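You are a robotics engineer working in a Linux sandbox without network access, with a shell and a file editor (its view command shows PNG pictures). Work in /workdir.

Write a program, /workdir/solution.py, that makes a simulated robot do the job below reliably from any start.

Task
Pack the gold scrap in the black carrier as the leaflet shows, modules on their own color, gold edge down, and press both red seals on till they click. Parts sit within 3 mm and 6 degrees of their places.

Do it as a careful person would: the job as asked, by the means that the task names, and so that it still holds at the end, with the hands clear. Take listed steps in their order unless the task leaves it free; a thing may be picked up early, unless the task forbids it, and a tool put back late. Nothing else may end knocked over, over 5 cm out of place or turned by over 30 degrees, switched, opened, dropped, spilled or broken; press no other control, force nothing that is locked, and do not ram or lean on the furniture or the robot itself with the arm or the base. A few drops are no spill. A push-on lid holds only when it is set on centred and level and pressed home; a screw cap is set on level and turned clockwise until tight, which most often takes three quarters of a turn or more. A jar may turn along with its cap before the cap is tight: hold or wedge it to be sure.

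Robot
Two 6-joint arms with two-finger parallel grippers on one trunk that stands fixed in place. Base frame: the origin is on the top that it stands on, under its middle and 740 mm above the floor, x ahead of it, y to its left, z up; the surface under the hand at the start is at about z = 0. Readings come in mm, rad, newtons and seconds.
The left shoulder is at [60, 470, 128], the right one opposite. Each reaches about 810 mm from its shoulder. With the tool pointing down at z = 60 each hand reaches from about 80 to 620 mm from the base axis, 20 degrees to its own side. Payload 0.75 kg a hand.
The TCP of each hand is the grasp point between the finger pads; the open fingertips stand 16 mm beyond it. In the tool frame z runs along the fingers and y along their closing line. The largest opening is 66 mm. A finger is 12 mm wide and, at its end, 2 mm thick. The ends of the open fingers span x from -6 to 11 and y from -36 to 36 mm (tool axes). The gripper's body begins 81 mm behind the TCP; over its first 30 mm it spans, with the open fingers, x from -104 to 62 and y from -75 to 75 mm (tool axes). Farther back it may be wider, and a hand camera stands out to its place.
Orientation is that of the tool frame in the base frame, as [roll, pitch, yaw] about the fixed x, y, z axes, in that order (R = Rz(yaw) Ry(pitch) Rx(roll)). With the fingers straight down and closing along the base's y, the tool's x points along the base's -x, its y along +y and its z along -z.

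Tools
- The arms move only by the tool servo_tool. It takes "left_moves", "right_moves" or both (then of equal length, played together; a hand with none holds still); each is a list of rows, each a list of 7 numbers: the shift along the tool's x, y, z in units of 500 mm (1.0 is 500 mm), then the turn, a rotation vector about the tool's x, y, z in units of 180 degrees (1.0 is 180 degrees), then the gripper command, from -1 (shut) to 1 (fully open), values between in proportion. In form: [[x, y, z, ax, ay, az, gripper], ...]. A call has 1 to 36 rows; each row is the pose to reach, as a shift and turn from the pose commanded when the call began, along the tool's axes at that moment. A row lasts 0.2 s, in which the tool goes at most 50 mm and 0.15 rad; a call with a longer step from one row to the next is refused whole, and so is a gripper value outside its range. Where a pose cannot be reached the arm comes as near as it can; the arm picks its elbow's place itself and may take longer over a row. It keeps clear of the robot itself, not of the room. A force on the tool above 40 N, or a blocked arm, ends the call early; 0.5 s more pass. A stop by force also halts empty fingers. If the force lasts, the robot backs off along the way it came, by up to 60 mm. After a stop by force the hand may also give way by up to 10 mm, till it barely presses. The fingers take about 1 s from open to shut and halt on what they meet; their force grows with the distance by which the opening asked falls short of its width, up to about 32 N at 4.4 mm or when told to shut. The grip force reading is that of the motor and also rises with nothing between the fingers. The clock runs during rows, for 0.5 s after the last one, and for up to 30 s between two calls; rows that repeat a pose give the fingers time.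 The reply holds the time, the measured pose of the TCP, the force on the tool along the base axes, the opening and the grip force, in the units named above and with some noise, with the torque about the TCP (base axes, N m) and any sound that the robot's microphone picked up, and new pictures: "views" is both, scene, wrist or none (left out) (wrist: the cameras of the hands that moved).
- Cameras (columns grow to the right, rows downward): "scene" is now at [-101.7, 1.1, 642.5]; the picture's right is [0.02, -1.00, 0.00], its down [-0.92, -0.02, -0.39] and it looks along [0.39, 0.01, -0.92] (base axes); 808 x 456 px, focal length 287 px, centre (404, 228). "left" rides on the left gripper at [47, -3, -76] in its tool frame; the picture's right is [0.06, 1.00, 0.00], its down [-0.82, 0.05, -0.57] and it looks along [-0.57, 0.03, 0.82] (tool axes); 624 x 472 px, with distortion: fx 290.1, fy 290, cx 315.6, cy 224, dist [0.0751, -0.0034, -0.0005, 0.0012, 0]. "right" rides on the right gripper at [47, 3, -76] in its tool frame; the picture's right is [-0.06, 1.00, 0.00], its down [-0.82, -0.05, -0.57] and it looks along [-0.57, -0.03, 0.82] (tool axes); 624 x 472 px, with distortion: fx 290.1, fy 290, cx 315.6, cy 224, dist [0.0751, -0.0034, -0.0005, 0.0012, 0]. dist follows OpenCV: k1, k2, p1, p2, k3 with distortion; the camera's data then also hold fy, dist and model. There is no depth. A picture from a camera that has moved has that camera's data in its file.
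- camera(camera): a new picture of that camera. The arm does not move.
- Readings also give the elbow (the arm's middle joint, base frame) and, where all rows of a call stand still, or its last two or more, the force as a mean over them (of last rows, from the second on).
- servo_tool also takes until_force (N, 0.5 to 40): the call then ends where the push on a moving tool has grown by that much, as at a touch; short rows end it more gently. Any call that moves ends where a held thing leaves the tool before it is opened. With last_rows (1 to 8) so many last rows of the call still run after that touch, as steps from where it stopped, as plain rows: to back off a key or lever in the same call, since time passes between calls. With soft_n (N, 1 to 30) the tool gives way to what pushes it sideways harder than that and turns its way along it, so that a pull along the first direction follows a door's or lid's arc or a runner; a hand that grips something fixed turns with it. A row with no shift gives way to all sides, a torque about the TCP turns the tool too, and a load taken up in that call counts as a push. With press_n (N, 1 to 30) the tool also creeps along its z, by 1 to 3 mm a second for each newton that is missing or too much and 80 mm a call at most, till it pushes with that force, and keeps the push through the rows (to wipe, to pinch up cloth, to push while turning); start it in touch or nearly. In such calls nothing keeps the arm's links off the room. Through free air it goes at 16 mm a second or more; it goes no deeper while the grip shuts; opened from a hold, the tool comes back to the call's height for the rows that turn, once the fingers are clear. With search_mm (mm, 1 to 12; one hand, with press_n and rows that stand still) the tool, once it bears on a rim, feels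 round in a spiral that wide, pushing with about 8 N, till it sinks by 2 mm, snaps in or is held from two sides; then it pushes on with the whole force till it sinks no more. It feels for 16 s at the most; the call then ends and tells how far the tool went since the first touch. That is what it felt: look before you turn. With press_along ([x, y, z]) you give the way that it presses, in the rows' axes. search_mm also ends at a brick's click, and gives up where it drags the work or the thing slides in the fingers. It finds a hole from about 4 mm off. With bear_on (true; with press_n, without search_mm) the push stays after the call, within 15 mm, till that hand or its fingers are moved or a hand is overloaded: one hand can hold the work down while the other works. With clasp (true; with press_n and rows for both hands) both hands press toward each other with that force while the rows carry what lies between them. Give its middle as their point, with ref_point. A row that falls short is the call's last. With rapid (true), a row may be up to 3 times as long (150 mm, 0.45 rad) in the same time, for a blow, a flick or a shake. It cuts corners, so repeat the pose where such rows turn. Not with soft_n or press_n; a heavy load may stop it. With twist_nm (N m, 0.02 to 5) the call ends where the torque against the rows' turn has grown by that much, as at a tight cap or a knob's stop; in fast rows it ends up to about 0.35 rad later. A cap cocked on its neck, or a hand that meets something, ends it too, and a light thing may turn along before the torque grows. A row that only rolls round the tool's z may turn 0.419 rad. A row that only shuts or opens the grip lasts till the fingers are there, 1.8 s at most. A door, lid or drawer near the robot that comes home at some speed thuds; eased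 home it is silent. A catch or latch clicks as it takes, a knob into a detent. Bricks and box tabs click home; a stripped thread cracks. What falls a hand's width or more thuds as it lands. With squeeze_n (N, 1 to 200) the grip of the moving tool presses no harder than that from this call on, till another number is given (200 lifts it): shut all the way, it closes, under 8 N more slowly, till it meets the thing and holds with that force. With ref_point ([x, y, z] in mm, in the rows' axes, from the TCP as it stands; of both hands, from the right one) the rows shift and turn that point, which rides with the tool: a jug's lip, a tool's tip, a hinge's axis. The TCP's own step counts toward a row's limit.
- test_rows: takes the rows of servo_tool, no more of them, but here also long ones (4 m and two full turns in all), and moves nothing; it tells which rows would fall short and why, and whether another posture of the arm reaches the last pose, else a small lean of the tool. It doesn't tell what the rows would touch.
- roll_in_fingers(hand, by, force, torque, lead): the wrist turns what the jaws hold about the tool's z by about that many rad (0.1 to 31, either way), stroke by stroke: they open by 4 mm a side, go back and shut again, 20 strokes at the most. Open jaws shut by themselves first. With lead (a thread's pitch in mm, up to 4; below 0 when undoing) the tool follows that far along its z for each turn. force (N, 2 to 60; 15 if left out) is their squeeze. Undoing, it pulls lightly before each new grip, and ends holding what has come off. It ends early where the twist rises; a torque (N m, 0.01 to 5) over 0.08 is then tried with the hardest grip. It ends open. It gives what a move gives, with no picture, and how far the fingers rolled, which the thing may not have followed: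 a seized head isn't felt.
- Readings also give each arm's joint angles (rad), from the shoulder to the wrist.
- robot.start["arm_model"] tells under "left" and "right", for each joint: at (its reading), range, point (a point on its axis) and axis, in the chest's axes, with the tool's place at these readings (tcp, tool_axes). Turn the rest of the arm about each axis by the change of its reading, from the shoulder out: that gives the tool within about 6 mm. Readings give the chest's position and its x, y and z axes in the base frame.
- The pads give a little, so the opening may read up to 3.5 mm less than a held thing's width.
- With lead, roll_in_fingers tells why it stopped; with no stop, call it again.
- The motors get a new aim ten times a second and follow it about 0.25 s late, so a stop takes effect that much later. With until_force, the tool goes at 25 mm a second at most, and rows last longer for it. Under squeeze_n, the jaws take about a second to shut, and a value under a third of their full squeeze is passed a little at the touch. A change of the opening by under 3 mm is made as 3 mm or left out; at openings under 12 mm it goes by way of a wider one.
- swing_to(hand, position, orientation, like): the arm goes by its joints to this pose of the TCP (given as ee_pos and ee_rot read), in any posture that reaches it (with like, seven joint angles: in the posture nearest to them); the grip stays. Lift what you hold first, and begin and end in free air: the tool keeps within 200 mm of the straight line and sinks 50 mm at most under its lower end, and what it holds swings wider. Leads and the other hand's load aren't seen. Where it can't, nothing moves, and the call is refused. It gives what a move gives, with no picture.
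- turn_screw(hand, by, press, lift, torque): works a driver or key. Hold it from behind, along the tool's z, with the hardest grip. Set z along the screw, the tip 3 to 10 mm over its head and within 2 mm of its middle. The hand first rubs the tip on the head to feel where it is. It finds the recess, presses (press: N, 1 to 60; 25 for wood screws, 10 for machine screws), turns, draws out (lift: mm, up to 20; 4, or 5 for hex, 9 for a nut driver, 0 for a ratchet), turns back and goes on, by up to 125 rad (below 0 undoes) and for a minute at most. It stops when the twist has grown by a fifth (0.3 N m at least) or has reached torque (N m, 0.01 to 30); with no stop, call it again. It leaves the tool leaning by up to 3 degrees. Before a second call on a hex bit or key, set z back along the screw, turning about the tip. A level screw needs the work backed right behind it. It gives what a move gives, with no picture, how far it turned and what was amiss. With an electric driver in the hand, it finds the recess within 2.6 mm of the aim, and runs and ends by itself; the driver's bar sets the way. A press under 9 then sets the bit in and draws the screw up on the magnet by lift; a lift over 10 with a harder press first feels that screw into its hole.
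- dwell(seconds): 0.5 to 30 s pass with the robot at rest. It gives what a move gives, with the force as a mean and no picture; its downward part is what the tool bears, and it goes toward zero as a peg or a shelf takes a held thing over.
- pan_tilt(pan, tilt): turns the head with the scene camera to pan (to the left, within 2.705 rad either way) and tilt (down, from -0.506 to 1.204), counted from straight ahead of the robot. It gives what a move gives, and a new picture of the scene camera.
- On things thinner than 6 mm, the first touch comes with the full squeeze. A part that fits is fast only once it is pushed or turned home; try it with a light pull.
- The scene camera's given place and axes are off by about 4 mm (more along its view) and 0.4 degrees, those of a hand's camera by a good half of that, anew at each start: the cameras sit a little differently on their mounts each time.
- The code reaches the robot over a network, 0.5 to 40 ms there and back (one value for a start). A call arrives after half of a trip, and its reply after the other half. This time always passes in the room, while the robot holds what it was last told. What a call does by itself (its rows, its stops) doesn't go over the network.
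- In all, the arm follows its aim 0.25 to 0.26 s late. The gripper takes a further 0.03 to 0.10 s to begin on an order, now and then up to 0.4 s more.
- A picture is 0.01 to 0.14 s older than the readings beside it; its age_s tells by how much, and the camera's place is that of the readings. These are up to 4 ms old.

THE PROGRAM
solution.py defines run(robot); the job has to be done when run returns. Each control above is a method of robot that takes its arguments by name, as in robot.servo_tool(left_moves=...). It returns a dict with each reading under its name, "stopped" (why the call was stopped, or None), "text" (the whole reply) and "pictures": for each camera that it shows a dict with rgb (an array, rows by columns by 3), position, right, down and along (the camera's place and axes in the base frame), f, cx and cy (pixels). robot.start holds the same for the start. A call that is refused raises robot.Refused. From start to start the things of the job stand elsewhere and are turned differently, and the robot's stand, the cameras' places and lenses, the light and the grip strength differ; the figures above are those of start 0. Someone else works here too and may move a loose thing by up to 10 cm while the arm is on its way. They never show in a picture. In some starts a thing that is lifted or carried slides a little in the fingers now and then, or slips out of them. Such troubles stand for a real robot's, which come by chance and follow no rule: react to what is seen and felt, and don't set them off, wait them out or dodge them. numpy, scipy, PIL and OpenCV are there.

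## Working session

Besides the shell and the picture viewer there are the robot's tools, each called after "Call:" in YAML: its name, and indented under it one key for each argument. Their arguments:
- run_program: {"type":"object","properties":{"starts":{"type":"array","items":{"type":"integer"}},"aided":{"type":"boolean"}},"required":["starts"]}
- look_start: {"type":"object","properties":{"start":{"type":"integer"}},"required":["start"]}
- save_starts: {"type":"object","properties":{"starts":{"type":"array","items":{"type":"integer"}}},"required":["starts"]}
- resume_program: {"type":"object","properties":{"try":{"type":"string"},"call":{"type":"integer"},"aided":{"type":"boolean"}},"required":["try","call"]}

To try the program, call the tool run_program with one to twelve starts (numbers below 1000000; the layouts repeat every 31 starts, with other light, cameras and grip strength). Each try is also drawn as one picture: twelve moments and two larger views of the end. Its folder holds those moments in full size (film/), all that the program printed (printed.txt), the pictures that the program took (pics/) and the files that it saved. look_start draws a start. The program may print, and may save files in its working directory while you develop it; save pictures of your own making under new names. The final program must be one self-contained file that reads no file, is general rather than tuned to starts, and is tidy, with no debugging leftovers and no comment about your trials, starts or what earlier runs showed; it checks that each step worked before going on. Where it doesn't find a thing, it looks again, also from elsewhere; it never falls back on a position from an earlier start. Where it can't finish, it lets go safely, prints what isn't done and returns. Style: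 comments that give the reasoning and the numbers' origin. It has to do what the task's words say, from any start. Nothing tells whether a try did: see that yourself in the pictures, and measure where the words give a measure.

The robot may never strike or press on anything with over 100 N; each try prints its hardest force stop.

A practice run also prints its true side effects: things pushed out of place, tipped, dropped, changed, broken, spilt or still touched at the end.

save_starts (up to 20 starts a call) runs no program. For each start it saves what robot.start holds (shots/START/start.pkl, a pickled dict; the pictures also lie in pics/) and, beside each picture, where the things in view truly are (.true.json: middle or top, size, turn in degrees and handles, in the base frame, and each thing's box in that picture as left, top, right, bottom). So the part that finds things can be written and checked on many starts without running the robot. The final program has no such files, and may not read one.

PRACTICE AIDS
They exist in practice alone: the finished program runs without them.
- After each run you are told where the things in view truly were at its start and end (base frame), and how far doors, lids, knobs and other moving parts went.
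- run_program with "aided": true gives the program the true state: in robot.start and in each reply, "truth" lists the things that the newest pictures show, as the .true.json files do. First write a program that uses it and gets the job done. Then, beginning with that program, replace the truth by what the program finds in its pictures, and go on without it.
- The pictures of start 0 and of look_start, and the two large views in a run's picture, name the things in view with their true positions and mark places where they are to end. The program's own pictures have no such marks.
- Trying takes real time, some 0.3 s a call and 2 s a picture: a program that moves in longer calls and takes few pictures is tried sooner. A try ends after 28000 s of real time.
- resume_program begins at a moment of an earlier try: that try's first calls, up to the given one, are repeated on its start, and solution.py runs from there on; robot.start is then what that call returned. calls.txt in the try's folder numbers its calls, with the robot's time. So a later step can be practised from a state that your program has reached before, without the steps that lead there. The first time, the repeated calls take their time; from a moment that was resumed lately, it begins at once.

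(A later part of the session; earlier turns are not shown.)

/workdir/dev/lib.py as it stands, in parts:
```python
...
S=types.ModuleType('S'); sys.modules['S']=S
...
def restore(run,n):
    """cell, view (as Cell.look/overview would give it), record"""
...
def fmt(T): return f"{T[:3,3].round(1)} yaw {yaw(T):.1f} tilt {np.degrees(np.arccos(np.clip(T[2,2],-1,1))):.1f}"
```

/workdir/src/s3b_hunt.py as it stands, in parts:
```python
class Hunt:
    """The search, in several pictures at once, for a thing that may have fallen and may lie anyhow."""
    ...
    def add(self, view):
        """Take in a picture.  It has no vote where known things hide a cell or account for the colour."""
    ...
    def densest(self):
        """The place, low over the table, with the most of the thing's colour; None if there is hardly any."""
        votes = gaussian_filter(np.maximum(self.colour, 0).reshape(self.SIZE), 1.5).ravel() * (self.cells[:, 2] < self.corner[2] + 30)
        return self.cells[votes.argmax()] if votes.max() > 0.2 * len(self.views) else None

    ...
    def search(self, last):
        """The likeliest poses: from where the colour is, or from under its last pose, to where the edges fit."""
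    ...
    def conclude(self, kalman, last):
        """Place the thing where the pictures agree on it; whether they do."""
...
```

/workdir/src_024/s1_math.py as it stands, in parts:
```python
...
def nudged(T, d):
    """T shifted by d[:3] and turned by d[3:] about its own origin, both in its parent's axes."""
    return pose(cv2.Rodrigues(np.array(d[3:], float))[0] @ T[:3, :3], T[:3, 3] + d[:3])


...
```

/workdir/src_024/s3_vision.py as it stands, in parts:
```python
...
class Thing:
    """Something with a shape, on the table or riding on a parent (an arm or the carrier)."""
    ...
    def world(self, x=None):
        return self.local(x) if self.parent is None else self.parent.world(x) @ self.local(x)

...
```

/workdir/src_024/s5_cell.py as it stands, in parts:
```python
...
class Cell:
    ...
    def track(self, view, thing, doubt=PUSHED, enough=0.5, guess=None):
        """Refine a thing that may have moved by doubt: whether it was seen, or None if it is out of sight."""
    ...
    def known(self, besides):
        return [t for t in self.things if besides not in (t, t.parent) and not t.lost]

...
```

```bash
cd /workdir && cat src/s7_job.py
```

```text
# ----------------------------------------------------------------------------
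# The job
# ----------------------------------------------------------------------------
# The leaflet's steps: what goes where, in the carrier's frame.
STEPS = ([(MODULES[i // 3], shift(x, 0, FLOOR) @ turn(2, np.pi / 2)) for i, x in enumerate(SLOT_X)]
         + [(kind, shift(PAD_X[kind], y, PAD_TOP)) for kind in PAD_X for y in (-PAD_Y, PAD_Y)]
         + [("bar", shift(BAR_X, 0, FLOOR + MODULE_HEIGHT)), ("lid", shift(z=FLOOR))]
         + [("seal", shift(x, 0, SEAL_SEAT)) for x in (-STUD_X, STUD_X)])
# How far above its seat each kind first meets the carrier.
ENTRY = {"green module": SLOT_TOP - FLOOR, "blue module": SLOT_TOP - FLOOR,
         "large chip": GUIDE_TOP - PAD_TOP, "small chip": GUIDE_TOP - PAD_TOP,
         "bar": POST_TOP - FLOOR - MODULE_HEIGHT, "lid": STUD_TOP - FLOOR, "seal": STUD_TOP - SEAL_SEAT}
# Below this height a part is in its guides, and drops the rest of the way when it is let go.
GUIDED = {kind: (0.75 if kind in MODULES else 0.6) * height for kind, height in ENTRY.items()}
# A part counts as down when no corner seems higher than this: the cameras tell heights to 1 or 2 mm,
# and a part that has missed its seat rests at its ENTRY.
DOWN_BY = {"green module": 8, "blue module": 8, "large chip": 3, "small chip": 3, "bar": 3.5, "lid": 7, "seal": 6.5}
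# A load's pose in the tool frame: the pads fix all but sliding and pivoting between them.
IN_GRIP = np.array([1.5, 0.3, 1.5, 0.006, 0.03, 0.004])
SLID = np.array([4, 0.2, 4, 0.004, 0.02, 0.004])
JOSTLED = np.array([1.5, 1.5, 0, 0, 0, 0.01])               # the carrier is loose and yields to any push
LET_GO = np.array([1.5, 1.5, 2, 0.04, 0.04, 0.03])
# Seals take 5 to about 25 N.  The joints' friction adds to the force, and at 40 N the robot backs off.
SEAL_FORCES = (13, 20, 27)
TRIES = 12


def footprint(thing):
    x, y, z, half_x, half_y, half_z = thing.shape.boxes[0]
    if thing.kind == "seal":
        half_x = half_y = 0
    return np.c_[rectangle(x, y, half_x, half_y), np.full(4, z - half_z)]


def slid(load):
    """The doubt in a load's pose once it has touched something.  A round seal pivots most easily."""
    axis = EYE[1, :3] * (0.35 if load.kind == "seal" else 0.1)
    return np.vstack([np.diag(SLID), np.r_[np.cross(axis, load.local()[:3, 3] - TIP), axis]])


class Packer:
    def __init__(self, robot):
        self.cell = Cell(robot)
        self.kalman, self.watchers, self.steps = self.cell.kalman, [], list(STEPS)
        self.setbacks = 0       # troubles since the last pick

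    # -- exact positioning ----------------------------------------------------
    def home_in(self, arm, target, points, tolerance, observe, away=UP):
        """Approach again and again until these tool points are within tolerance of their place."""
        def miss():
            off = apply(arm.world(), points) - apply(target(), points)
            along = off @ away
            return max(norm(off - np.outer(along, away)).max() / tolerance, abs(along).max() / 2.5)

        first = shift(*(7 * away)) @ target()       # the first may miss by 6 mm any way
        arm.approach(first, away)
        arm.learn(first, 1.0)
        observe()
        short = []
        for attempt in range(14):
            arm.approach(target(), away)
            arm.learn(target(), 0.6 if attempt < 2 else 0.4)
            off = gap(arm.world(), target())[:3]
            short.append(off @ away > 4)        # twice what it scatters by
            if attempt and (norm(off) > 10 or all(short[-2:])):
                break                   # something is in the way
            allowed = 1 + max(0, attempt - 3) / 8
            if miss() < allowed:        # the readings alone show when to go round again
                observe()
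                if miss() < 1.2 * allowed:
                    return
        raise Trouble(f"the {arm.side} hand does not settle where it should")

    def sight(self, arm, thing):
        """See the thing where it is expected.  One in the other hand is there for sure, however poorly it shows."""
        held = isinstance(thing.parent, Arm)
        doubt = slid(thing) if held else STANDING if thing.kind in MODULES else PUSHED
        if not self.cell.track(self.cell.look(arm), thing, doubt, 0.3 if thing.kind in MODULES else 0.5) and not held:
            thing.lost = True
            raise Trouble(f"the {thing.kind} is not where it was")

    def check_grip(self, arm):
        thing = arm.held
        if arm.width < max(1.2, arm.grasp.width - 5):               # the pads give by up to 3.5 mm
            thing.put(thing.world(), ASKEW)
            thing.lost, arm.held = True, None
            raise Trouble(f"the {thing.kind} has slipped out")

    def check_load(self, arm, view):
        """See how the load sits in the fingers now."""
        self.check_grip(arm)
        self.kalman.loosen(arm.held.block, slid(arm.held) / 20)
        self.cell.track(view, arm.held, slid(arm.held), 0.35)
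        arm.grasp.T = inv(arm.held.local())

    def check_own_load(self, arm):
        self.check_grip(arm)
        if not arm.grasp.on_rim:
            self.check_load(arm, self.cell.look(arm))

    # -- taking and leaving ---------------------------------------------------
    def take(self, arm, thing, grasp, away):
        """From a first look at a distance to closed fingers."""
        def target(height):
            return shift(*(height * away)) @ thing.world() @ grasp.T

        arm.opening = OPEN
        thing.shunned.append((arm, target(0)))
        self.cell.make_room(arm, target(0))
        self.cell.travel(arm, target(HOVER))
        self.sight(arm, thing)
        arm.grip(grasp.opening)
        tips = TIP + np.array([[0, -1, 0], [0, 1, 0]]) * grasp.opening / 2
        self.home_in(arm, lambda: target(6), tips, 1.8, lambda: None, away)
        # A module that lies flat is caught only by fingertips that slide along its support.
        arm.follow(arm.glide(target(6), target(-2 if thing.kind in MODULES and not grasp.on_rim else 0)))
        arm.grip(0)
        if not max(1.2, grasp.width - 5) < arm.width < grasp.width + 1.5:
            arm.grip(grasp.opening)
            arm.back_off(away, HOVER)
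            thing.lost = thing.parent is None
            raise Trouble(f"the fingers missed the {thing.kind}")
        # Closing centres the thing and squares it to the pads; the rest stays as it was.
        in_hand = gap(inv(arm.world()) @ thing.world(), inv(grasp.T))
        thing.put(nudged(inv(grasp.T), in_hand * [1, 0, 1, 0, 1, 0]), IN_GRIP, arm)
        arm.held, arm.grasp = thing, copy.copy(grasp)
        thing.shunned.pop()

    def pick(self, arm, thing, grasp):
        closing = (thing.world() @ grasp.T)[:3, 1]
        self.take(arm, thing, grasp, unit(UP - closing * closing[2]))   # as upright as the pads' gap allows
        self.setbacks = 0
        arm.back_off(UP, HOVER)
        self.check_own_load(arm)

    def release(self, arm):
        if not self.cell.clicked:
            arm.follow([arm.q])         # stop pressing first, or the hand would jump as it opens
        thing, T = arm.held, arm.held.world()
        arm.grip(arm.grasp.opening)
        arm.held = None
        thing.put(T, LET_GO)
        arm.back_off(UP, HOVER)
        arm.grip(OPEN)

    def set_down(self, arm, spot):
        """Leave the load on a free spot of the table."""
        thing = arm.held
        self.cell.make_room(arm, spot @ inv(thing.local()))
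        self.cell.travel(arm, raised(spot @ inv(thing.local()), HOVER))
        self.check_own_load(arm)
        T = spot @ inv(thing.local())
        self.home_in(arm, lambda: raised(T, 6), apply(thing.local(), footprint(thing)), 3, lambda: None)
        arm.follow(arm.glide(raised(T, 6), raised(T, -1)))
        self.release(arm)
        thing.put(spot, RESTING)
        self.sight(arm, thing)

    def lay_down(self, arm):
        """Leave the load on the table, however it may lie then."""
        thing, plan = arm.held, Planner(self.cell, arm.held).resting()
        if plan:
            self.set_down(arm, plan[3])
            thing.lost = True

    def hand_over(self, giver, meeting, grasp):
        thing, taker, given = giver.held, self.cell.other(giver), giver.grasp
        self.cell.park(taker)
        self.cell.travel(giver, meeting @ inv(thing.local()))
        self.check_own_load(giver)
        self.take(taker, thing, grasp, -(thing.world() @ grasp.T)[:3, 2])
        giver.held = None
        giver.grip(given.opening)
        giver.back_off(-giver.world()[:3, 2], HOVER)
        giver.opening = OPEN
        self.cell.park(giver)
        self.check_own_load(taker)

    # -- seating --------------------------------------------------------------
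    def post_watcher(self, arm, goal):
        """Bring the other hand's camera to where it sees the load at its goal from the side."""
        thing, other = arm.held, self.cell.other(arm)
        points = apply(goal, thing.shape.boxes[-2:, :3] if thing.kind == "lid" else thing.shape.boxes[:1, :3])
        self.watchers = []
        if thing.kind in (*CHIP_HALF, "seal"):      # their own hand's camera sees these best
            return
        for point in sorted(points, key=lambda point: norm(point - other.shoulder)):      # the lid: one of its tabs
            def cost(camera):
                ray = camera[:3, 3] - point
                facing = abs(unit(ray) @ goal[:3, 1]) if thing.kind in MODULES else 1
                return norm(ray) / 100 + 6 * (1 - facing) if facing > 0.55 else np.inf

            found = self.cell.viewpoint(point, (220, 270, 320, 370), [other], cost,
                                        arm.work_space(goal @ inv(thing.local())))
            if found and self.cell.way(*found)[0] >= 0:
                other.opening = OPEN
                self.cell.travel(*found)
                self.watchers = [other]
                return

    def watch_carrier(self, eyes):
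        """Pictures from these hands, in which the carrier must be where it was."""
        views = [self.cell.look(eye) for eye in eyes]
        seen = [self.cell.track(view, self.cell.carrier, PUSHED, 0.6) for view in views]
        if False in seen and True not in seen:
            self.cell.carrier.lost = True
            raise Trouble("the carrier is not where it was")
        return views

    def observe(self, arm):
        """Refine the carrier and the arm's load with both cameras."""
        eyes = self.watchers + [arm]
        self.check_grip(arm)
        for eye, view in zip(eyes, self.watch_carrier(eyes)):
            if eye is not arm or not arm.grasp.on_rim:
                self.check_load(arm, view)

    def misfit(self, thing, seat):
        """How far each corner of the thing is from its place."""
        return apply(thing.world(), footprint(thing)) - apply(self.cell.carrier.world() @ seat, footprint(thing))

    def way_in(self, arm, seat):
        """The load's poses, in the carrier's frame, from just above its seat to a light push on it."""
        depth = ENTRY[arm.held.kind]
        if arm.held.kind not in MODULES:
            return [raised(seat, depth + 4), raised(seat, 3 if arm.held.kind == "seal" else -1)]
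        # The slot's end walls have no lead-in and leave about 1 mm of play.  So the module dips by
        # 4 degrees, its lower corner goes in 3 mm short of the wall, and a slant brings that corner
        # against the wall before the other one, 9 mm higher, goes in.
        end = np.sign(arm.grasp.T[0, 3])
        dipped = shift(end * MODULE_HALF) @ turn(1, end * 4 * DEG) @ shift(-end * MODULE_HALF)
        return [seat @ shift(end * (0.45 * sunk - 2.2), 0, depth - sunk) @ dipped for sunk in (-4, 10)] + [raised(seat, -4)]

    def lower(self, arm, seat):
        """Bring the load down into its seat.

        The hand scatters by about 1 mm, as much as the seats' play, and its joints' slack swallows any
        small correction.  So a load that lands on a rim is lifted and brought down anew.
        """
        thing, carrier, way = arm.held, self.cell.carrier, self.way_in(arm, seat)

        def tool(T):
            return carrier.world() @ T @ inv(thing.local())

        self.cell.make_room(arm, tool(seat))
        self.cell.travel(arm, raised(tool(way[0]), 42))
        self.post_watcher(arm, carrier.world() @ seat)
        self.observe(arm)
        away = carrier.world()[:3, :3] @ unit(gap(way[0], way[1])[:3])
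        fickle = thing.kind in (*MODULES, "seal")       # these pivot in the fingers when they miss
        self.home_in(arm, lambda: tool(way[0]), apply(thing.local(), footprint(thing)), 1.1 if fickle else 1.5,
                     lambda: self.observe(arm), away)

        def descend(a, b, anew):
            down = arm.glide(tool(a), tool(b))
            if anew:
                arm.approach(tool(a), away, down)
            else:
                arm.follow(down)
            self.kalman.loosen(carrier.block, JOSTLED)
            self.observe(arm)
            heights = self.misfit(thing, seat)[:, 2]
            height = heights.max() if b is way[-1] else heights.min()
            return height < GUIDED[thing.kind] or thing.kind == "seal" and self.cell.clicked

        for attempt in range(1 if fickle else 12):
            if all(descend(a, b, attempt > 0) for a, b in zip(way, way[1:])):
                return
            miss = gap(carrier.world() @ seat, thing.world()) * [1, 1, 0, 0, 0, 1]
            if not fickle:
                arm.learn(nudged(thing.world(), miss) @ inv(thing.local()), 0.5)
            arm.back_off(UP, 30)
        raise Trouble(f"the {thing.kind} does not go down into its place")

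    def press(self, arm):
        """Press on a seal, no harder than it takes to make it click."""
        for force in SEAL_FORCES:
            if not self.cell.clicked:
                arm.press_down(force)

    def insert(self, arm, seat):
        thing = arm.held
        self.lower(arm, seat)
        if thing.kind == "seal":
            self.press(arm)
        self.release(arm)
        if thing.kind == "seal":
            arm.swing(arm.aim)          # pressing has shifted the robot's aim by an unknown amount
        self.kalman.loosen(self.cell.carrier.block, JOSTLED)
        thing.put(seat, LET_GO, self.cell.carrier)
        self.verify(thing, seat, self.watch_carrier(self.watchers + [arm]))

    def press_home(self, seal):
        """Press a seal that sits on its stud, but has not clicked, with shut fingertips."""
        _, arm, grasp = min(Planner(self.cell, seal).holds, key=lambda hold: hold[0], default=(None,) * 3)
        if not arm:
            raise Trouble("no hand gets at the seal")

        def above():    # the tips 7 mm over its top
            return raised(seal.world() @ grasp.T, SEAL_HEIGHT)

        arm.opening = OPEN
        self.cell.make_room(arm, above())
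        self.cell.travel(arm, raised(above(), 45))
        self.sight(arm, seal)
        arm.grip(0)
        self.home_in(arm, above, TIP[None], 1.5, lambda: None)
        self.press(arm)
        if not self.cell.clicked:
            arm.press_down(30)          # the most that the robot offers
        arm.follow([arm.q])
        arm.back_off(UP, HOVER)
        arm.swing(arm.aim)
        if not self.cell.clicked:
            raise Trouble("the seal has not clicked")

    def in_place(self, thing, seat):
        """Whether the thing, as last seen, is down in this seat.  A module's length is hard to read, but its slot fixes it."""
        def fits(copy):
            off = self.misfit(thing, copy)
            aside = abs(off[:, :2] @ (self.cell.carrier.world() @ copy)[:2, :2]).max(0)
            return off[:, 2].max() < DOWN_BY[thing.kind] and (aside < ((20, 6) if thing.kind in MODULES else 5)).all()

        standing = not (thing.lost or isinstance(thing.parent, Arm)) and thing.world()[2, 2] > 0.9
        return standing and any(map(fits, turned_copies(thing.kind, seat)))

    def verify(self, thing, seat, views):
        """Tell from these pictures, or else from a new one, whether a part is down in its seat.

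        Pulling at a part that sits right would do harm, so the fit is not let loose: the seated pose
        is weighed only against those with one end or both caught on the seat's rim.
        """
        cell, height = self.cell, ENTRY[thing.kind]
        tip, lean = np.arcsin(height / 2 / thing.shape.boxes[0, 3]), min(0.1, 3 / thing.shape.extent)
        doubt = np.array([1.5, 1.5, 2.5, lean, lean, 0.03])

        def support(T):
            thing.put(T, doubt, cell.carrier)
            fits = [Fit(self.kalman, view, thing, cell.things) for view in views]
            return sum(fit.evidence - fit.surprise / 10 for fit in fits) + 0.5 * (T is seat)

        perched = [raised(seat, height)] + [raised(seat, height / 2) @ turn(1, side * tip) for side in (-1, 1)]
        for last in (False, True):
            thing.put(max([seat] + perched, key=support), doubt, cell.carrier)
            seen = any([cell.track(view, thing, None, 0.35) for view in views])
            if seen and self.in_place(thing, seat):
                thing.put(seat, LET_GO / 2, cell.carrier)
                return
            if not last:
                views = [cell.look_at(thing.centre(), 190 + thing.shape.extent / 2, unlike=[view.world() for view in views])]
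                cell.track(views[0], cell.carrier, PUSHED, 0.6)
        thing.lost = not seen
        raise Trouble(f"the {thing.kind} does not sit right")

    # -- the steps ------------------------------------------------------------
    def fetch(self, thing, seat):
        """Get the thing into a hand that can seat it, if need be by way of the other hand or the table."""
        for _ in range(4):
            planner = Planner(self.cell, thing)
            goals = turned_copies(thing.kind, self.cell.carrier.world() @ seat)
            plan = direct = planner.direct(planner.holds, goals)
            if not direct or direct[0] > 7:     # awkward: a stretched arm, a steep lean or a tight squeeze
                passing = thing.kind in MODULES or thing.kind == "bar" and thing.world()[2, 2] < 0.5
                detour = planner.handover(goals) if passing else planner.relay(goals)
                if detour and (not direct or detour[0] + 5 < direct[0]):
                    plan = detour
            plan = plan or planner.resting()
            if not plan:
                thing.lost = not isinstance(thing.parent, Arm)      # a new look may place it better
                break
            _, arm, grasp, *place = plan
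            if not arm.held:
                self.pick(arm, thing, grasp)
            if plan is direct:
                return
            (self.hand_over if len(place) == 2 else self.set_down)(arm, *place)
        raise Trouble(f"no hand can bring the {thing.kind} to its place")

    def pack(self, thing, seat):
        cell = self.cell
        if isinstance(thing.parent, Arm) and self.setbacks >= 3:    # it may not sit in the fingers as it seems to
            self.lay_down(thing.parent)
        for lost in (t for t in (cell.carrier, thing) if t.lost):
            cell.find(lost, lost.centre())
        if self.in_place(thing, seat) or thing.kind == "seal" and cell.clicked:
            seat = min(turned_copies(thing.kind, seat), key=lambda copy: norm(gap(cell.carrier.world() @ copy, thing.world())[3:]))
            self.verify(thing, seat, [])
        else:
            self.fetch(thing, seat)
            arm, planner = thing.parent, Planner(cell, thing)

            def cost(copy):
                T = cell.carrier.world() @ copy
                return reach_cost(arm, T @ arm.grasp.T) + planner.crowding(arm, T, arm.grasp)

            self.insert(arm, min(turned_copies(thing.kind, seat), key=cost))
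        if thing.kind == "seal" and not cell.clicked:
            self.press_home(thing)
        thing.packed = True

    def regroup(self):
        """After a trouble: note what has been lost and get the hands clear of the things."""
        for arm in self.cell.arms:
            arm.lead = -SAG
            with contextlib.suppress(Trouble):
                if arm.world()[2, 3] < 75:
                    arm.back_off(UP, 50)
            try:
                if arm.held:
                    self.check_grip(arm)
            except Trouble as trouble:
                print(trouble)

    def persist(self, step, *arguments):
        """Try a step again and again, but do not keep running into something."""
        tries = TRIES
        while True:
            try:
                return step(*arguments)
            except Trouble as trouble:
                print(trouble)
                self.setbacks += 1
                self.regroup()
                tries -= TRIES / 2 if isinstance(trouble, Collision) else 1
                if tries <= 0:
                    raise

    def work(self):
        cell = self.cell
        for arm in cell.arms:
            arm.swing(arm.park_pose())
            arm.parked = True
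        self.persist(cell.survey_table)
        for arm in cell.arms:
            self.persist(cell.calibrate, arm)
        self.persist(cell.survey_rack)
        self.persist(cell.survey_chips)
        while self.steps:
            kind, seat = self.steps[0]
            goal = (cell.carrier.world() @ seat)[:3, 3]
            thing = min((t for t in cell.all(kind) if not t.packed), key=lambda t: (t.lost, norm(t.centre() - goal)))
            cell.clicked = False
            self.persist(self.pack, thing, seat)
            self.steps.pop(0)

    def finish(self):
        """Lay down whatever is still held and take the hands away."""
        for arm in self.cell.arms:
            with contextlib.suppress(Trouble):
                if arm.held:
                    self.lay_down(arm)
        for arm in self.cell.arms:
            with contextlib.suppress(Trouble):
                self.cell.park(arm)


def run(robot):
    packer = Packer(robot)
    with contextlib.suppress(Trouble):      # each trouble has been printed as it came
        packer.work()
    packer.finish()
    print("Not done: " + ", ".join(kind for kind, _ in packer.steps) if packer.steps else "Packed and sealed.")
```

```bash
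cd /workdir && cat dev/debug.py && cat dev/lib.py && cat dev/h1.py dev/h2.py && tail -15 runs/024_start77/log.txt | cut -c1-220 && tail -8 runs/024_start77/calls.txt | cut -c1-200
```

```text
# ============================ development only ===============================
import pickle, time, traceback, os
np.set_printoptions(suppress=True, precision=2, linewidth=220)
_LOG = open('log.txt', 'w'); _D = dict(cell=None, n=0, calls=0, t=0.0, truth=None, depth=0)
def L(*a): print(f"{_D['t']:6.1f} #{_D['calls']}", *a, file=_LOG, flush=True)
class _Rob:
    def __init__(s, r): s._r = r; s.start = r.start; s.Refused = r.Refused
    def __getattr__(s, name):
        f = getattr(s._r, name)
        def g(**kw):
            try: r = f(**kw)
            except Exception as e: L('   !!', name, 'refused', e); raise
            _D['calls'] += 1; _D['t'] = r.get('time', _D['t'])
            if r.get('pictures'): _D['truth'] = r.get('truth'); _D['pic'] = list(r['pictures'].values())[0]
            odd = [l for l in r['text'].split('\n') if l and not l.startswith(('left_', 'right_', 'chest', 'head', 'time', 'truth', 'left joints allow', 'right joints allow', 'stops so far', 'stopped in'))]
            if name not in ('camera', 'pan_tilt') and (odd or r['stopped']): L('   !!', name, r['stopped'], odd)
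            return r
        return g
class _P(pickle.Pickler):
    def persistent_id(s, o):
        if isinstance(o, _Rob) or getattr(o, '__name__', '') == 'call': return 'robot'
        if isinstance(o, Shape): return 'shape ' + next((k for k, v in SHAPES.items() if v is o), '')
        if isinstance(o, type) and o.__module__ == __name__: return 'class ' + o.__name__
def _name(t): return f"{t.kind}{[u for u in _D['cell'].things if u.kind == t.kind].index(t) if t in _D['cell'].things else '?'}"
def _fmt(T):
    return f"{T[:3, 3].round(1)} yaw {np.degrees(np.arctan2(T[1, 0], T[0, 0])):.1f} tilt {np.degrees(np.arccos(np.clip(T[2, 2], -1, 1))):.1f}"
_NM = {'carrier': 'shipping carrier', 'green module': 'memory module', 'blue module': 'memory module', 'large chip': 'large ceramic chip', 'small chip': 'small ceramic chip', 'bar': 'keeper bar', 'lid': 'carrier lid', 'seal': 'press seal'}
_H = {'carrier': 26, 'green module': 15, 'blue module': 15, 'large chip': 4, 'small chip': 4, 'bar': 7.8, 'lid': 37, 'seal': 8.3}
def _truth(t):
    tr = _D['truth']
    if not tr or t.kind not in _NM: return ''
    tr = [o for o in (tr if isinstance(tr, list) else tr['things']) if o['name'] == _NM[t.kind]]
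    if not tr: return ''
    c = apply(t.world(), [0, 0, _H[t.kind]]); o = min(tr, key=lambda o: norm(c - o['centre']))
    return f"ERR {(c - o['centre']).round(1)} true yaw {o['yaw']} tilt {o['tilt']}"
def _overlay(view, extra=()):
    im = (255 * (view.rgb[:, :, ::-1] / 255.) ** 0.65).astype('uint8').copy(); ts = _D['cell'].things + [t for t in extra if t not in _D['cell'].things]
    for t in ts:
        rows, uv, n = view.outline(t.shape, inv(view.world()) @ t.world(), [(inv(view.world()) @ o.world(), o.shape.boxes) for o in ts + view.hands if o is not t])
        for u in uv: im[int(round(u[1])), int(round(u[0]))] = (0, 255, 255)
    cv2.imwrite(f"ov{view.n:03d}.jpg", im, [cv2.IMWRITE_JPEG_QUALITY, 93])
def _wrap(cls, name, before=None, after=None):
    f = getattr(cls, name)
    def g(s, *a, **k):
        if before: before(s, *a, **k)
        r = f(s, *a, **k)
        if after: after(r, s, *a, **k)
        return r
    setattr(cls, name, g)
def _snap(view, cell, arm=None, **k):
    _D['n'] += 1; view.n = _D['n']; side = arm.side if isinstance(arm, Arm) else 'scene'
    keep = [a.reply for a in cell.arms]
    for a in cell.arms: a.reply = None
    pic = dict(_D['pic']); pic['rgb'] = cv2.imencode('.png', pic['rgb'])[1]
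    with open(f"st{view.n:03d}.pkl", 'wb') as f: _P(f).dump(dict(cell=cell, side=side, pic=pic, truth=_D['truth'], call=_D['calls']))
    for a, r in zip(cell.arms, keep): a.reply = r
    L(f"  look {view.n} {side}"); _overlay(view)
_wrap(Cell, 'look', after=_snap); _wrap(Cell, 'overview', after=_snap)
_wrap(Cell, '__init__', before=lambda s, r: _D.update(cell=s))
_FITS = []
_wrap(Fit, '__init__', after=lambda r, s, *a, **k: _FITS.append(f"{s.hits}/{s.expected}e{s.evidence:.1f}s{getattr(s, 'surprise', 0):.1f}"))
def _tr(r, cell, view, t, *a, **k):
    L(f"   {'ok  ' if r else 'FAIL'} {_name(t)} {' '.join(_FITS[:2] + _FITS[2:][-1:])} {_fmt(t.world())}", f"nudge {cell.kalman.x[t.block] * [1, 1, 1, 57.3, 57.3, 57.3]}" if isinstance(t.parent, Arm) else '', _truth(t)); _overlay(view, [t])
for n in ('track', 'detect'): _wrap(Cell, n, before=lambda *a, **k: _FITS.clear(), after=_tr)
def _ap(r, arm, T, *a, **k): L(f"  approach {arm.side[0]} miss {gap(arm.world(), T) * [1, 1, 1, 1e3, 1e3, 1e3]} lead {(arm.lead * 1e3).round(0)} q2 {arm.q[2]:.2f}")
_wrap(Arm, 'learn', before=lambda s, *a: _ap(None, s, *a))
_wrap(Arm, 'approach', before=lambda s, T, away, on=(): L('  approach-try') if len(on) else None)
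_wrap(Arm, 'grip', after=lambda r, arm, o: L(f"  grip {arm.side[0]} {o:.0f} -> {arm.width} F {arm.reply[arm.side + '_grasp_force']}"))
def _mf(r, s, t, seat):
    arm = t.parent if isinstance(t.parent, Arm) else None
    if not arm and (norm(r.mean(0)) > 25 or _D.get('mf') == (_D['calls'], tuple(r.mean(0).round(1))) or abs(r[:, :2]).max() > 25): return
    _D['mf'] = (_D['calls'], tuple(r.mean(0).round(1)))
    L(f"  misfit {r.mean(0).round(1)} z {r[:, 2].round(1)}", f"F {arm.reply[arm.side + '_force']} w {arm.width} aim-q {gap(arm.aim, forward(arm.shoulder, arm.q + arm.lead))[:3].round(1)}" if arm else '')
_wrap(Packer, 'misfit', after=_mf)
if hasattr(Packer, 'report'): _wrap(Packer, 'report', before=lambda s, t, seat, seen: s.misfit(t, seat))
def _arg(a):
    if isinstance(a, Arm): return a.side
    if isinstance(a, Thing): return _name(a)
    if isinstance(a, Grasp): return f"G({apply(a.T, TIP).round(0)} z {a.T[:3, 2]} x {a.T[:3, 0]})"
    if isinstance(a, np.ndarray) and a.shape == (4, 4): return _fmt(a)
    return str(a)[:60]
for cls, names in ((Packer, 'pack take set_down hand_over insert release verify regroup press_home'), (Cell, 'park find calibrate hunt')):
    for n in names.split():
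        if hasattr(cls, n): _wrap(cls, n, before=lambda s, *a, n=n, **k: None if n == 'park' and a[0].parked else L(n.upper() if n == 'pack' else n, *map(_arg, a)))
_RF = []
_wrap(Hunt, 'refined', after=lambda r, s, *a: _RF.append(f"{r[0]:.1f}/{r[1]:.2f}"))
def _cc(r, h, *a):
    L(f"   {'FOUND' if r else 'NOTYET'} {_name(h.thing)} v{len(h.views)} {' '.join(_RF)} {_fmt(h.thing.world())}", _truth(h.thing))
    for v, _ in h.views: _overlay(v, [h.thing])
_wrap(Hunt, 'conclude', before=lambda *a: _RF.clear(), after=_cc)
for n in ('direct', 'relay', 'resting', 'handover'):
    _wrap(Planner, n, after=lambda r, s, *a, n=n: None if n == 'direct' and a[0] is not s.holds or n == 'direct' and len(a[1]) and a[1][0][2, 3] == 0 else L('  plan', n, len(s.holds), f'{r[0]:.1f}' if r else None))
_wrap(Trouble, '__init__', before=lambda s, *a: L('TROUBLE', *a))
_run = run
def run(robot):
    t0 = time.time()
    try: _run(_Rob(robot))
    except Exception: traceback.print_exc(limit=-4); L(traceback.format_exc())
    L('END real', round(time.time() - t0), 'cpu', round(time.process_time()), [(a.side, (a.kalman.x[a.offsets] * 1e3).round(0), a.kalman.x[a.mount_error]) for a in _D['cell'].arms])
_wrap(Arm, 'press_down', before=lambda s, f: _D.update(z=s.world()[:3, 3]), after=lambda r, s, f: L('  pressed', s.world()[:3, 3] - _D['z'], s.reply[s.side + '_force'], s.width))
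"""loads the src parts as one module S, plus truth and drawing helpers"""
import glob,types,json,pickle,sys,time,numpy as np,cv2
sys.path.insert(0,'/workdir/dev')
from vw import *
np.set_printoptions(suppress=True,precision=2,linewidth=200)
S=types.ModuleType('S'); sys.modules['S']=S
for f in sorted(glob.glob('/workdir/src/s[0-9]*.py')): exec(compile(open(f).read(),f,'exec'),S.__dict__)
NAMES={'shipping carrier':'carrier','memory module':'module','large ceramic chip':'large chip','small ceramic chip':'small chip','keeper bar':'bar','carrier lid':'lid','press seal':'seal','packing leaflet':'leaflet'}
def shot(s):
    return pickle.load(open(f'/workdir/shots/{s}/start.pkl','rb')),json.load(open(f'/workdir/shots/{s}/pics/000_scene.true.json'))['things']
def campose(p):
    return S.pose(S.Rotation.from_matrix(np.array([p['right'],p['down'],p['along']]).T).as_matrix(),p['position'])
def yaw(T): return np.degrees(np.arctan2(T[1,0],T[0,0]))
def overlay(view,things,k=1,g=0.7,col=(0,255,255)):
    im=cv2.resize(gam(np.ascontiguousarray(view.rgb[:,:,::-1]),g),None,fx=k,fy=k,interpolation=cv2.INTER_CUBIC)
    for t in things:
        X=S.inv(view.world())@t.world()
        rows,uv,n=view.outline(t.shape,X,[(S.inv(view.world())@o.world(),o.shape.boxes) for o in things+view.hands if o is not t],masked=t.kind!='fingers')
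        for u in uv: cv2.circle(im,tuple(int(round(c)) for c in (u+.5)*k-.5),0 if k<2 else 1,col,-1)
    return im
class _U(pickle.Unpickler):
    def persistent_load(s,p):
        if p=='robot': return None
        k,n=p.split(' ',1)
        return getattr(S,n) if k=='class' else S.SHAPES.get(n)
def restore(run,n):
    """cell, view (as Cell.look/overview would give it), record"""
    d=_U(open(f'/workdir/runs/{run}'+f'/st{n:03d}.pkl','rb')).load(); c=d['cell']; [setattr(x,'shape',S.gripper_shape(x.width)) for x in c.arms]; [t.__dict__.setdefault('shunned',[]) for t in c.things]; p=d['pic']; p['rgb']=cv2.imdecode(p['rgb'],1)
    if d['side']=='scene':
        C=S.camera_pose(p); v=S.View(p,lambda x=None:C@S.nudged(S.EYE,(c.kalman.x if x is None else x)[c.head_error]),c.head_error)
    else:
        a=d['arm']=c.arms[d['side']=='right']
        v=S.View(p,lambda x=None:a.world(x)@a.camera_mount(x),np.r_[a.unknowns(),a.mount_error],[c.other(a)]); v.mask_fingers(a.camera_mount(),max(a.width,0))
    return c,v,d
def fmt(T): return f"{T[:3,3].round(1)} yaw {yaw(T):.1f} tilt {np.degrees(np.arccos(np.clip(T[2,2],-1,1))):.1f}"
"""h1.py cases.pkl k k .. [n=views]: the hunt on saved views"""
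from lib import *
from idx import H
import multiprocessing as mp
a=[x for x in sys.argv[2:] if '=' not in x]; o=dict(x.split('=') for x in sys.argv[2:] if '=' in x)
cs=pickle.load(open(sys.argv[1],'rb'))
def setup(c,nv=3):
    cell,v,d=restore(c['run'],c['looks'][0]); me=cell.all(c['kind'])[c['i']]
    true=min(c['strays'],key=lambda s:S.norm((s['centre']-c['near'])[:2]))
    others=[t for t in cell.things if t is not me and not t.lost]
    h=S.Hunt(me,others,np.r_[np.array(true['centre'][:2])+[20,-15],max(15,me.shape.core[:,2].mean())],True); 
    for n in c['looks'][:30]:
        c2,v,d=restore(c['run'],n); c2.track(v,c2.carrier,None,0.6)
        X=S.apply(S.inv(v.world()),true['centre']); u=v.project(X)
        if not (40<u[0]<580 and 40<u[1]<400 and X[2]<380): continue
        if any(S.norm(S.unit(w.world()[:3,3]-true['centre'])-S.unit(v.world()[:3,3]-true['centre']))<0.2 for w,_ in h.views): continue
        W=v.world(); v.world=lambda x=None,W=W:W; v.hands=[]; h.add(v)
        if len(h.views)==nv: break
    return cell,me,true,h
def one(k):
    c=cs[k]
    if not c['strays'] or not c['looks']: return None
    cv2.setNumThreads(1); t0=time.process_time(); cell,me,true,h=setup(c,int(o.get('n',3)))
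    if not h.views: return None
    T=me.world(); hints=[S.raised(T,z-T[2,3]) for z in (10,25)]+([me.taken_from] if me.taken_from is not None else [])
    P=h.search(hints); e=h.edge_merit(P,0.8); cm=h.colour_merit(P); s=''
    for i in range(len(P)):
        err=S.apply(P[i],[0,0,H[c['kind']]])-true['centre']; tilt=np.degrees(np.arccos(np.clip(P[i][2,2],-1,1)))
        good=S.norm(err)<6 and (abs(tilt-true['tilt'])<9 or c['kind']=='bar')
        if i==0: s=f"{'ok ' if good else 'BAD'} {k} {c['kind'][:7]} v{len(h.views)} err {err.round(0)} tilt {tilt:.0f}/{true['tilt']} |"
        if i<3: s+=f" {'*' if good else ''}{e[i]:.1f}+{cm[i]:.2f}"
    return s+f" {time.process_time()-t0:.0f}s"
if __name__=='__main__':
    ks=[int(x) for x in a] or range(len(cs))
    with mp.Pool(int(o.get('j',4))) as p:
        for r in p.imap(one,ks):
            if r: print(r,flush=True)
"""h2.py cases.pkl k ..: hunt + plan on saved views"""
from h1 import *
def two(k):
    c=cs[k]
    if not c['strays'] or not c['looks']: return None
    cv2.setNumThreads(1); t0=time.process_time(); cell,me,true,h=setup(c,int(o.get('n',3)))
    if not h.views: return None
    for v,_ in h.views:
        b=cell.kalman.add(S.PLAY); W=v.world(); v.world=lambda x=None,W=W,b=b:S.nudged(W,(cell.kalman.x if x is None else x)[b]); v.unknowns=b
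    last=me.world(); R=[h.refined(cell.kalman,T,S.ASKEW)[:3] for T in h.search(last)]; s=''
    def judge(T):
        err=S.apply(T,[0,0,H[c['kind']]])-true['centre']; tilt=np.degrees(np.arccos(np.clip(T[2,2],-1,1)))
        return S.norm(err)<6 and (abs(tilt-true['tilt'])<9 or c['kind']=='bar'),err,tilt
    for e,sh,T in R: s+=f" {'*' if judge(T)[0] else ''}{e:.1f}/{sh:.2f}"
    T,doubt=h.settled(max(R,key=lambda r:r[0])[2]); _,_,T,trial=h.refined(cell.kalman,T,doubt); cell.kalman.x,cell.kalman.P=trial.x,trial.P; me.lost=False
    good,err,tilt=judge(T); t1=time.process_time()
    out=f"{'ok ' if good else 'BAD'} {k} {c['kind'][:7]} v{len(h.views)} {err.round(0)} t{tilt:.0f}/{true['tilt']} |{s} {t1-t0:.0f}s"
    if 'plan' in o and good: out+=' '+plan(cell,me)+f" {time.process_time()-t1:.0f}s"
    return out
def plan(cell,me):
    n=sum(t.packed for t in cell.all(me.kind)); seat=[s for k,s in S.STEPS if k==me.kind][n]
    p=S.Planner(cell,me); goals=S.turned_copies(me.kind,cell.carrier.world()@seat); d=p.direct(p.holds,goals); s=f"holds {len(p.holds)} min {min([x[0] for x in p.holds]+[99]):.0f}"
    if d: s+=f" direct {d[0]:.0f}"
    if not d or d[0]>7:
        x=p.handover(goals) if me.kind in S.MODULES else p.relay(goals); s+=f" detour {x[0]:.0f}" if x else ''
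        if not x and not d: x=p.resting(); s+=f" rest {x[0]:.0f} tilt {np.degrees(np.arccos(x[3][2,2])):.0f}" if x else ' NONE'
    return s
if __name__=='__main__':
    ks=[int(x) for x in a] or range(len(cs))
    with mp.Pool(2) as p:
        for r in p.imap(two,ks):
            if r: print(r,flush=True)
  35.5 #17    ok   blue module? 89/119e3.0s0.4 90/119e3.0s0.5 66/88e1.4s2.6 [ 289.3 -303.8    7.9] yaw -0.3 tilt 0.1  ERR [ 4.2  1.1 -0.1] true yaw -90.0 tilt 0
  39.0 #19   look 7 right
  39.0 #19    ok   large chip0 90/108e3.2s2.0 91/108e3.0s0.7 [ 433.6 -413.6   15.8] yaw 0.4 tilt 0.1  ERR [ 3.6  1.5 -0.2] true yaw -90.0 tilt 0
  41.1 #21   look 8 right
  41.1 #21    ok   large chip1 98/108e3.7s1.0 102/108e4.1s0.4 [ 434.3 -269.1   15. ] yaw 0.4 tilt 0.0  ERR [ 4.2  0.9 -1. ] true yaw -90.0 tilt 0
  41.1 #21 find small chip? [ 433.95 -341.34   20.58]
  41.1 #21 park right
  48.6 #25   look 9 scene
  48.6 #25 hunt small chip? [ 438. -346.   18.] True
  51.6 #27   look 10 right
  51.6 #27    FAIL carrier0 8/8e0.7s0.8 8/8e0.7s0.2 [269.8 -72.9   0. ] yaw 81.7 tilt 0.0  ERR [4.8 0.1 0. ] true yaw 81.0 tilt 0
  56.5 #29   look 11 right
  56.5 #29    ok   carrier0 108/128e2.1s1.3 109/128e2.7s1.1 [269.9 -72.7   0. ] yaw 81.7 tilt 0.0  ERR [4.9 0.3 0. ] true yaw 81.0 tilt 0
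  61.6 #31   look 12 right
  61.6 #31    ok   carrier0 35/38e1.7s1.6 35/38e1.7s1.1 [270.1 -72.5   0. ] yaw 81.7 tilt 0.0  ERR [5.1 0.5 0. ] true yaw 81.0 tilt 0
24 47.6 s swing_to
25 48.6 s pan_tilt
26 51.6 s servo_tool
27 51.6 s camera
28 56.5 s servo_tool
29 56.5 s camera
30 61.6 s servo_tool
31 61.6 s camera
```

```bash
cd /workdir/dev && cat > r77.py <<'E'
from lib import *
import resource,faulthandler
faulthandler.enable()
def rss(): return resource.getrusage(resource.RUSAGE_SELF).ru_maxrss//1024
run=sys.argv[1]; ns=[int(x) for x in sys.argv[2:]]
cell,v,d=restore(run,ns[-1]); me=S.Thing(cell.kalman,'small chip',S.EYE)
print('start',rss())
h=S.Hunt(me,cell.known(me),np.array([438,-346,15.]),False)
print('hunt',rss())
for n in ns:
    c2,v,d=restore(run,n); c2.track(v,c2.carrier,S.PUSHED,0.6)
    b=cell.kalman.add(S.PLAY); W=v.world(); v.world=lambda x=None,W=W,b=b:S.nudged(W,(cell.kalman.x if x is None else x)[b]); v.unknowns=b; v.hands=[]
    h.add(v); print('add',rss(),h.densest())
t0=time.time(); P=h.search(me.world()); print('search',rss(),len(P),time.time()-t0)
print(h.conclude(cell.kalman,S.EYE),rss(),fmt(me.world()))
E
OMP_NUM_THREADS=1 python3 r77.py 024_start77 10 11 12; ls -la --time-style=full-iso ../runs/024_start77 | sed -n 1,8p; for r in 75 77 78; do stat -c '%y %n' ../runs/024_start$r/log.txt; done; tail -1 ../runs/024_start75/log.txt | cut -c1-100
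```

```text
start 90
hunt 95
add 393 [ 438. -486.   20.]
add 413 [ 434. -482.   28.]
add 429 [ 434. -482.   28.]
search 657 4 6.0302464962005615
True 657 [ 434.5 -344.3   16.7] yaw -0.0 tilt 0.1
total 8860
drwxr-xr-x  4 agent agent    4096 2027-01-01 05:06:37.070526148 +0000 .
drwxr-xr-x 99 agent agent    4096 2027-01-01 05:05:08.858521930 +0000 ..
-rw-r--r--  1 agent agent     587 1970-01-01 00:00:00.000000000 +0000 calls.txt
drwxr-xr-x  2 agent agent    4096 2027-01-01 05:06:36.654526128 +0000 film
-rw-r--r--  1 agent agent 1235531 1970-01-01 00:00:00.000000000 +0000 film.png
-rw-r--r--  1 agent agent    3905 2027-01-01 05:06:07.494524734 +0000 log.txt
-rw-r--r--  1 agent agent  101342 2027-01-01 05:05:13.773285263 +0000 ov001.jpg
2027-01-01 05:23:54.914575763 +0000 ../runs/024_start75/log.txt
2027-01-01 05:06:07.494524734 +0000 ../runs/024_start77/log.txt
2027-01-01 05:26:26.600657821 +0000 ../runs/024_start78/log.txt
 963.3 #605 END real 1140 cpu 142 [('left', array([-19.,  13., -15.,  36., -18.,  15.]), array([-1.9
```

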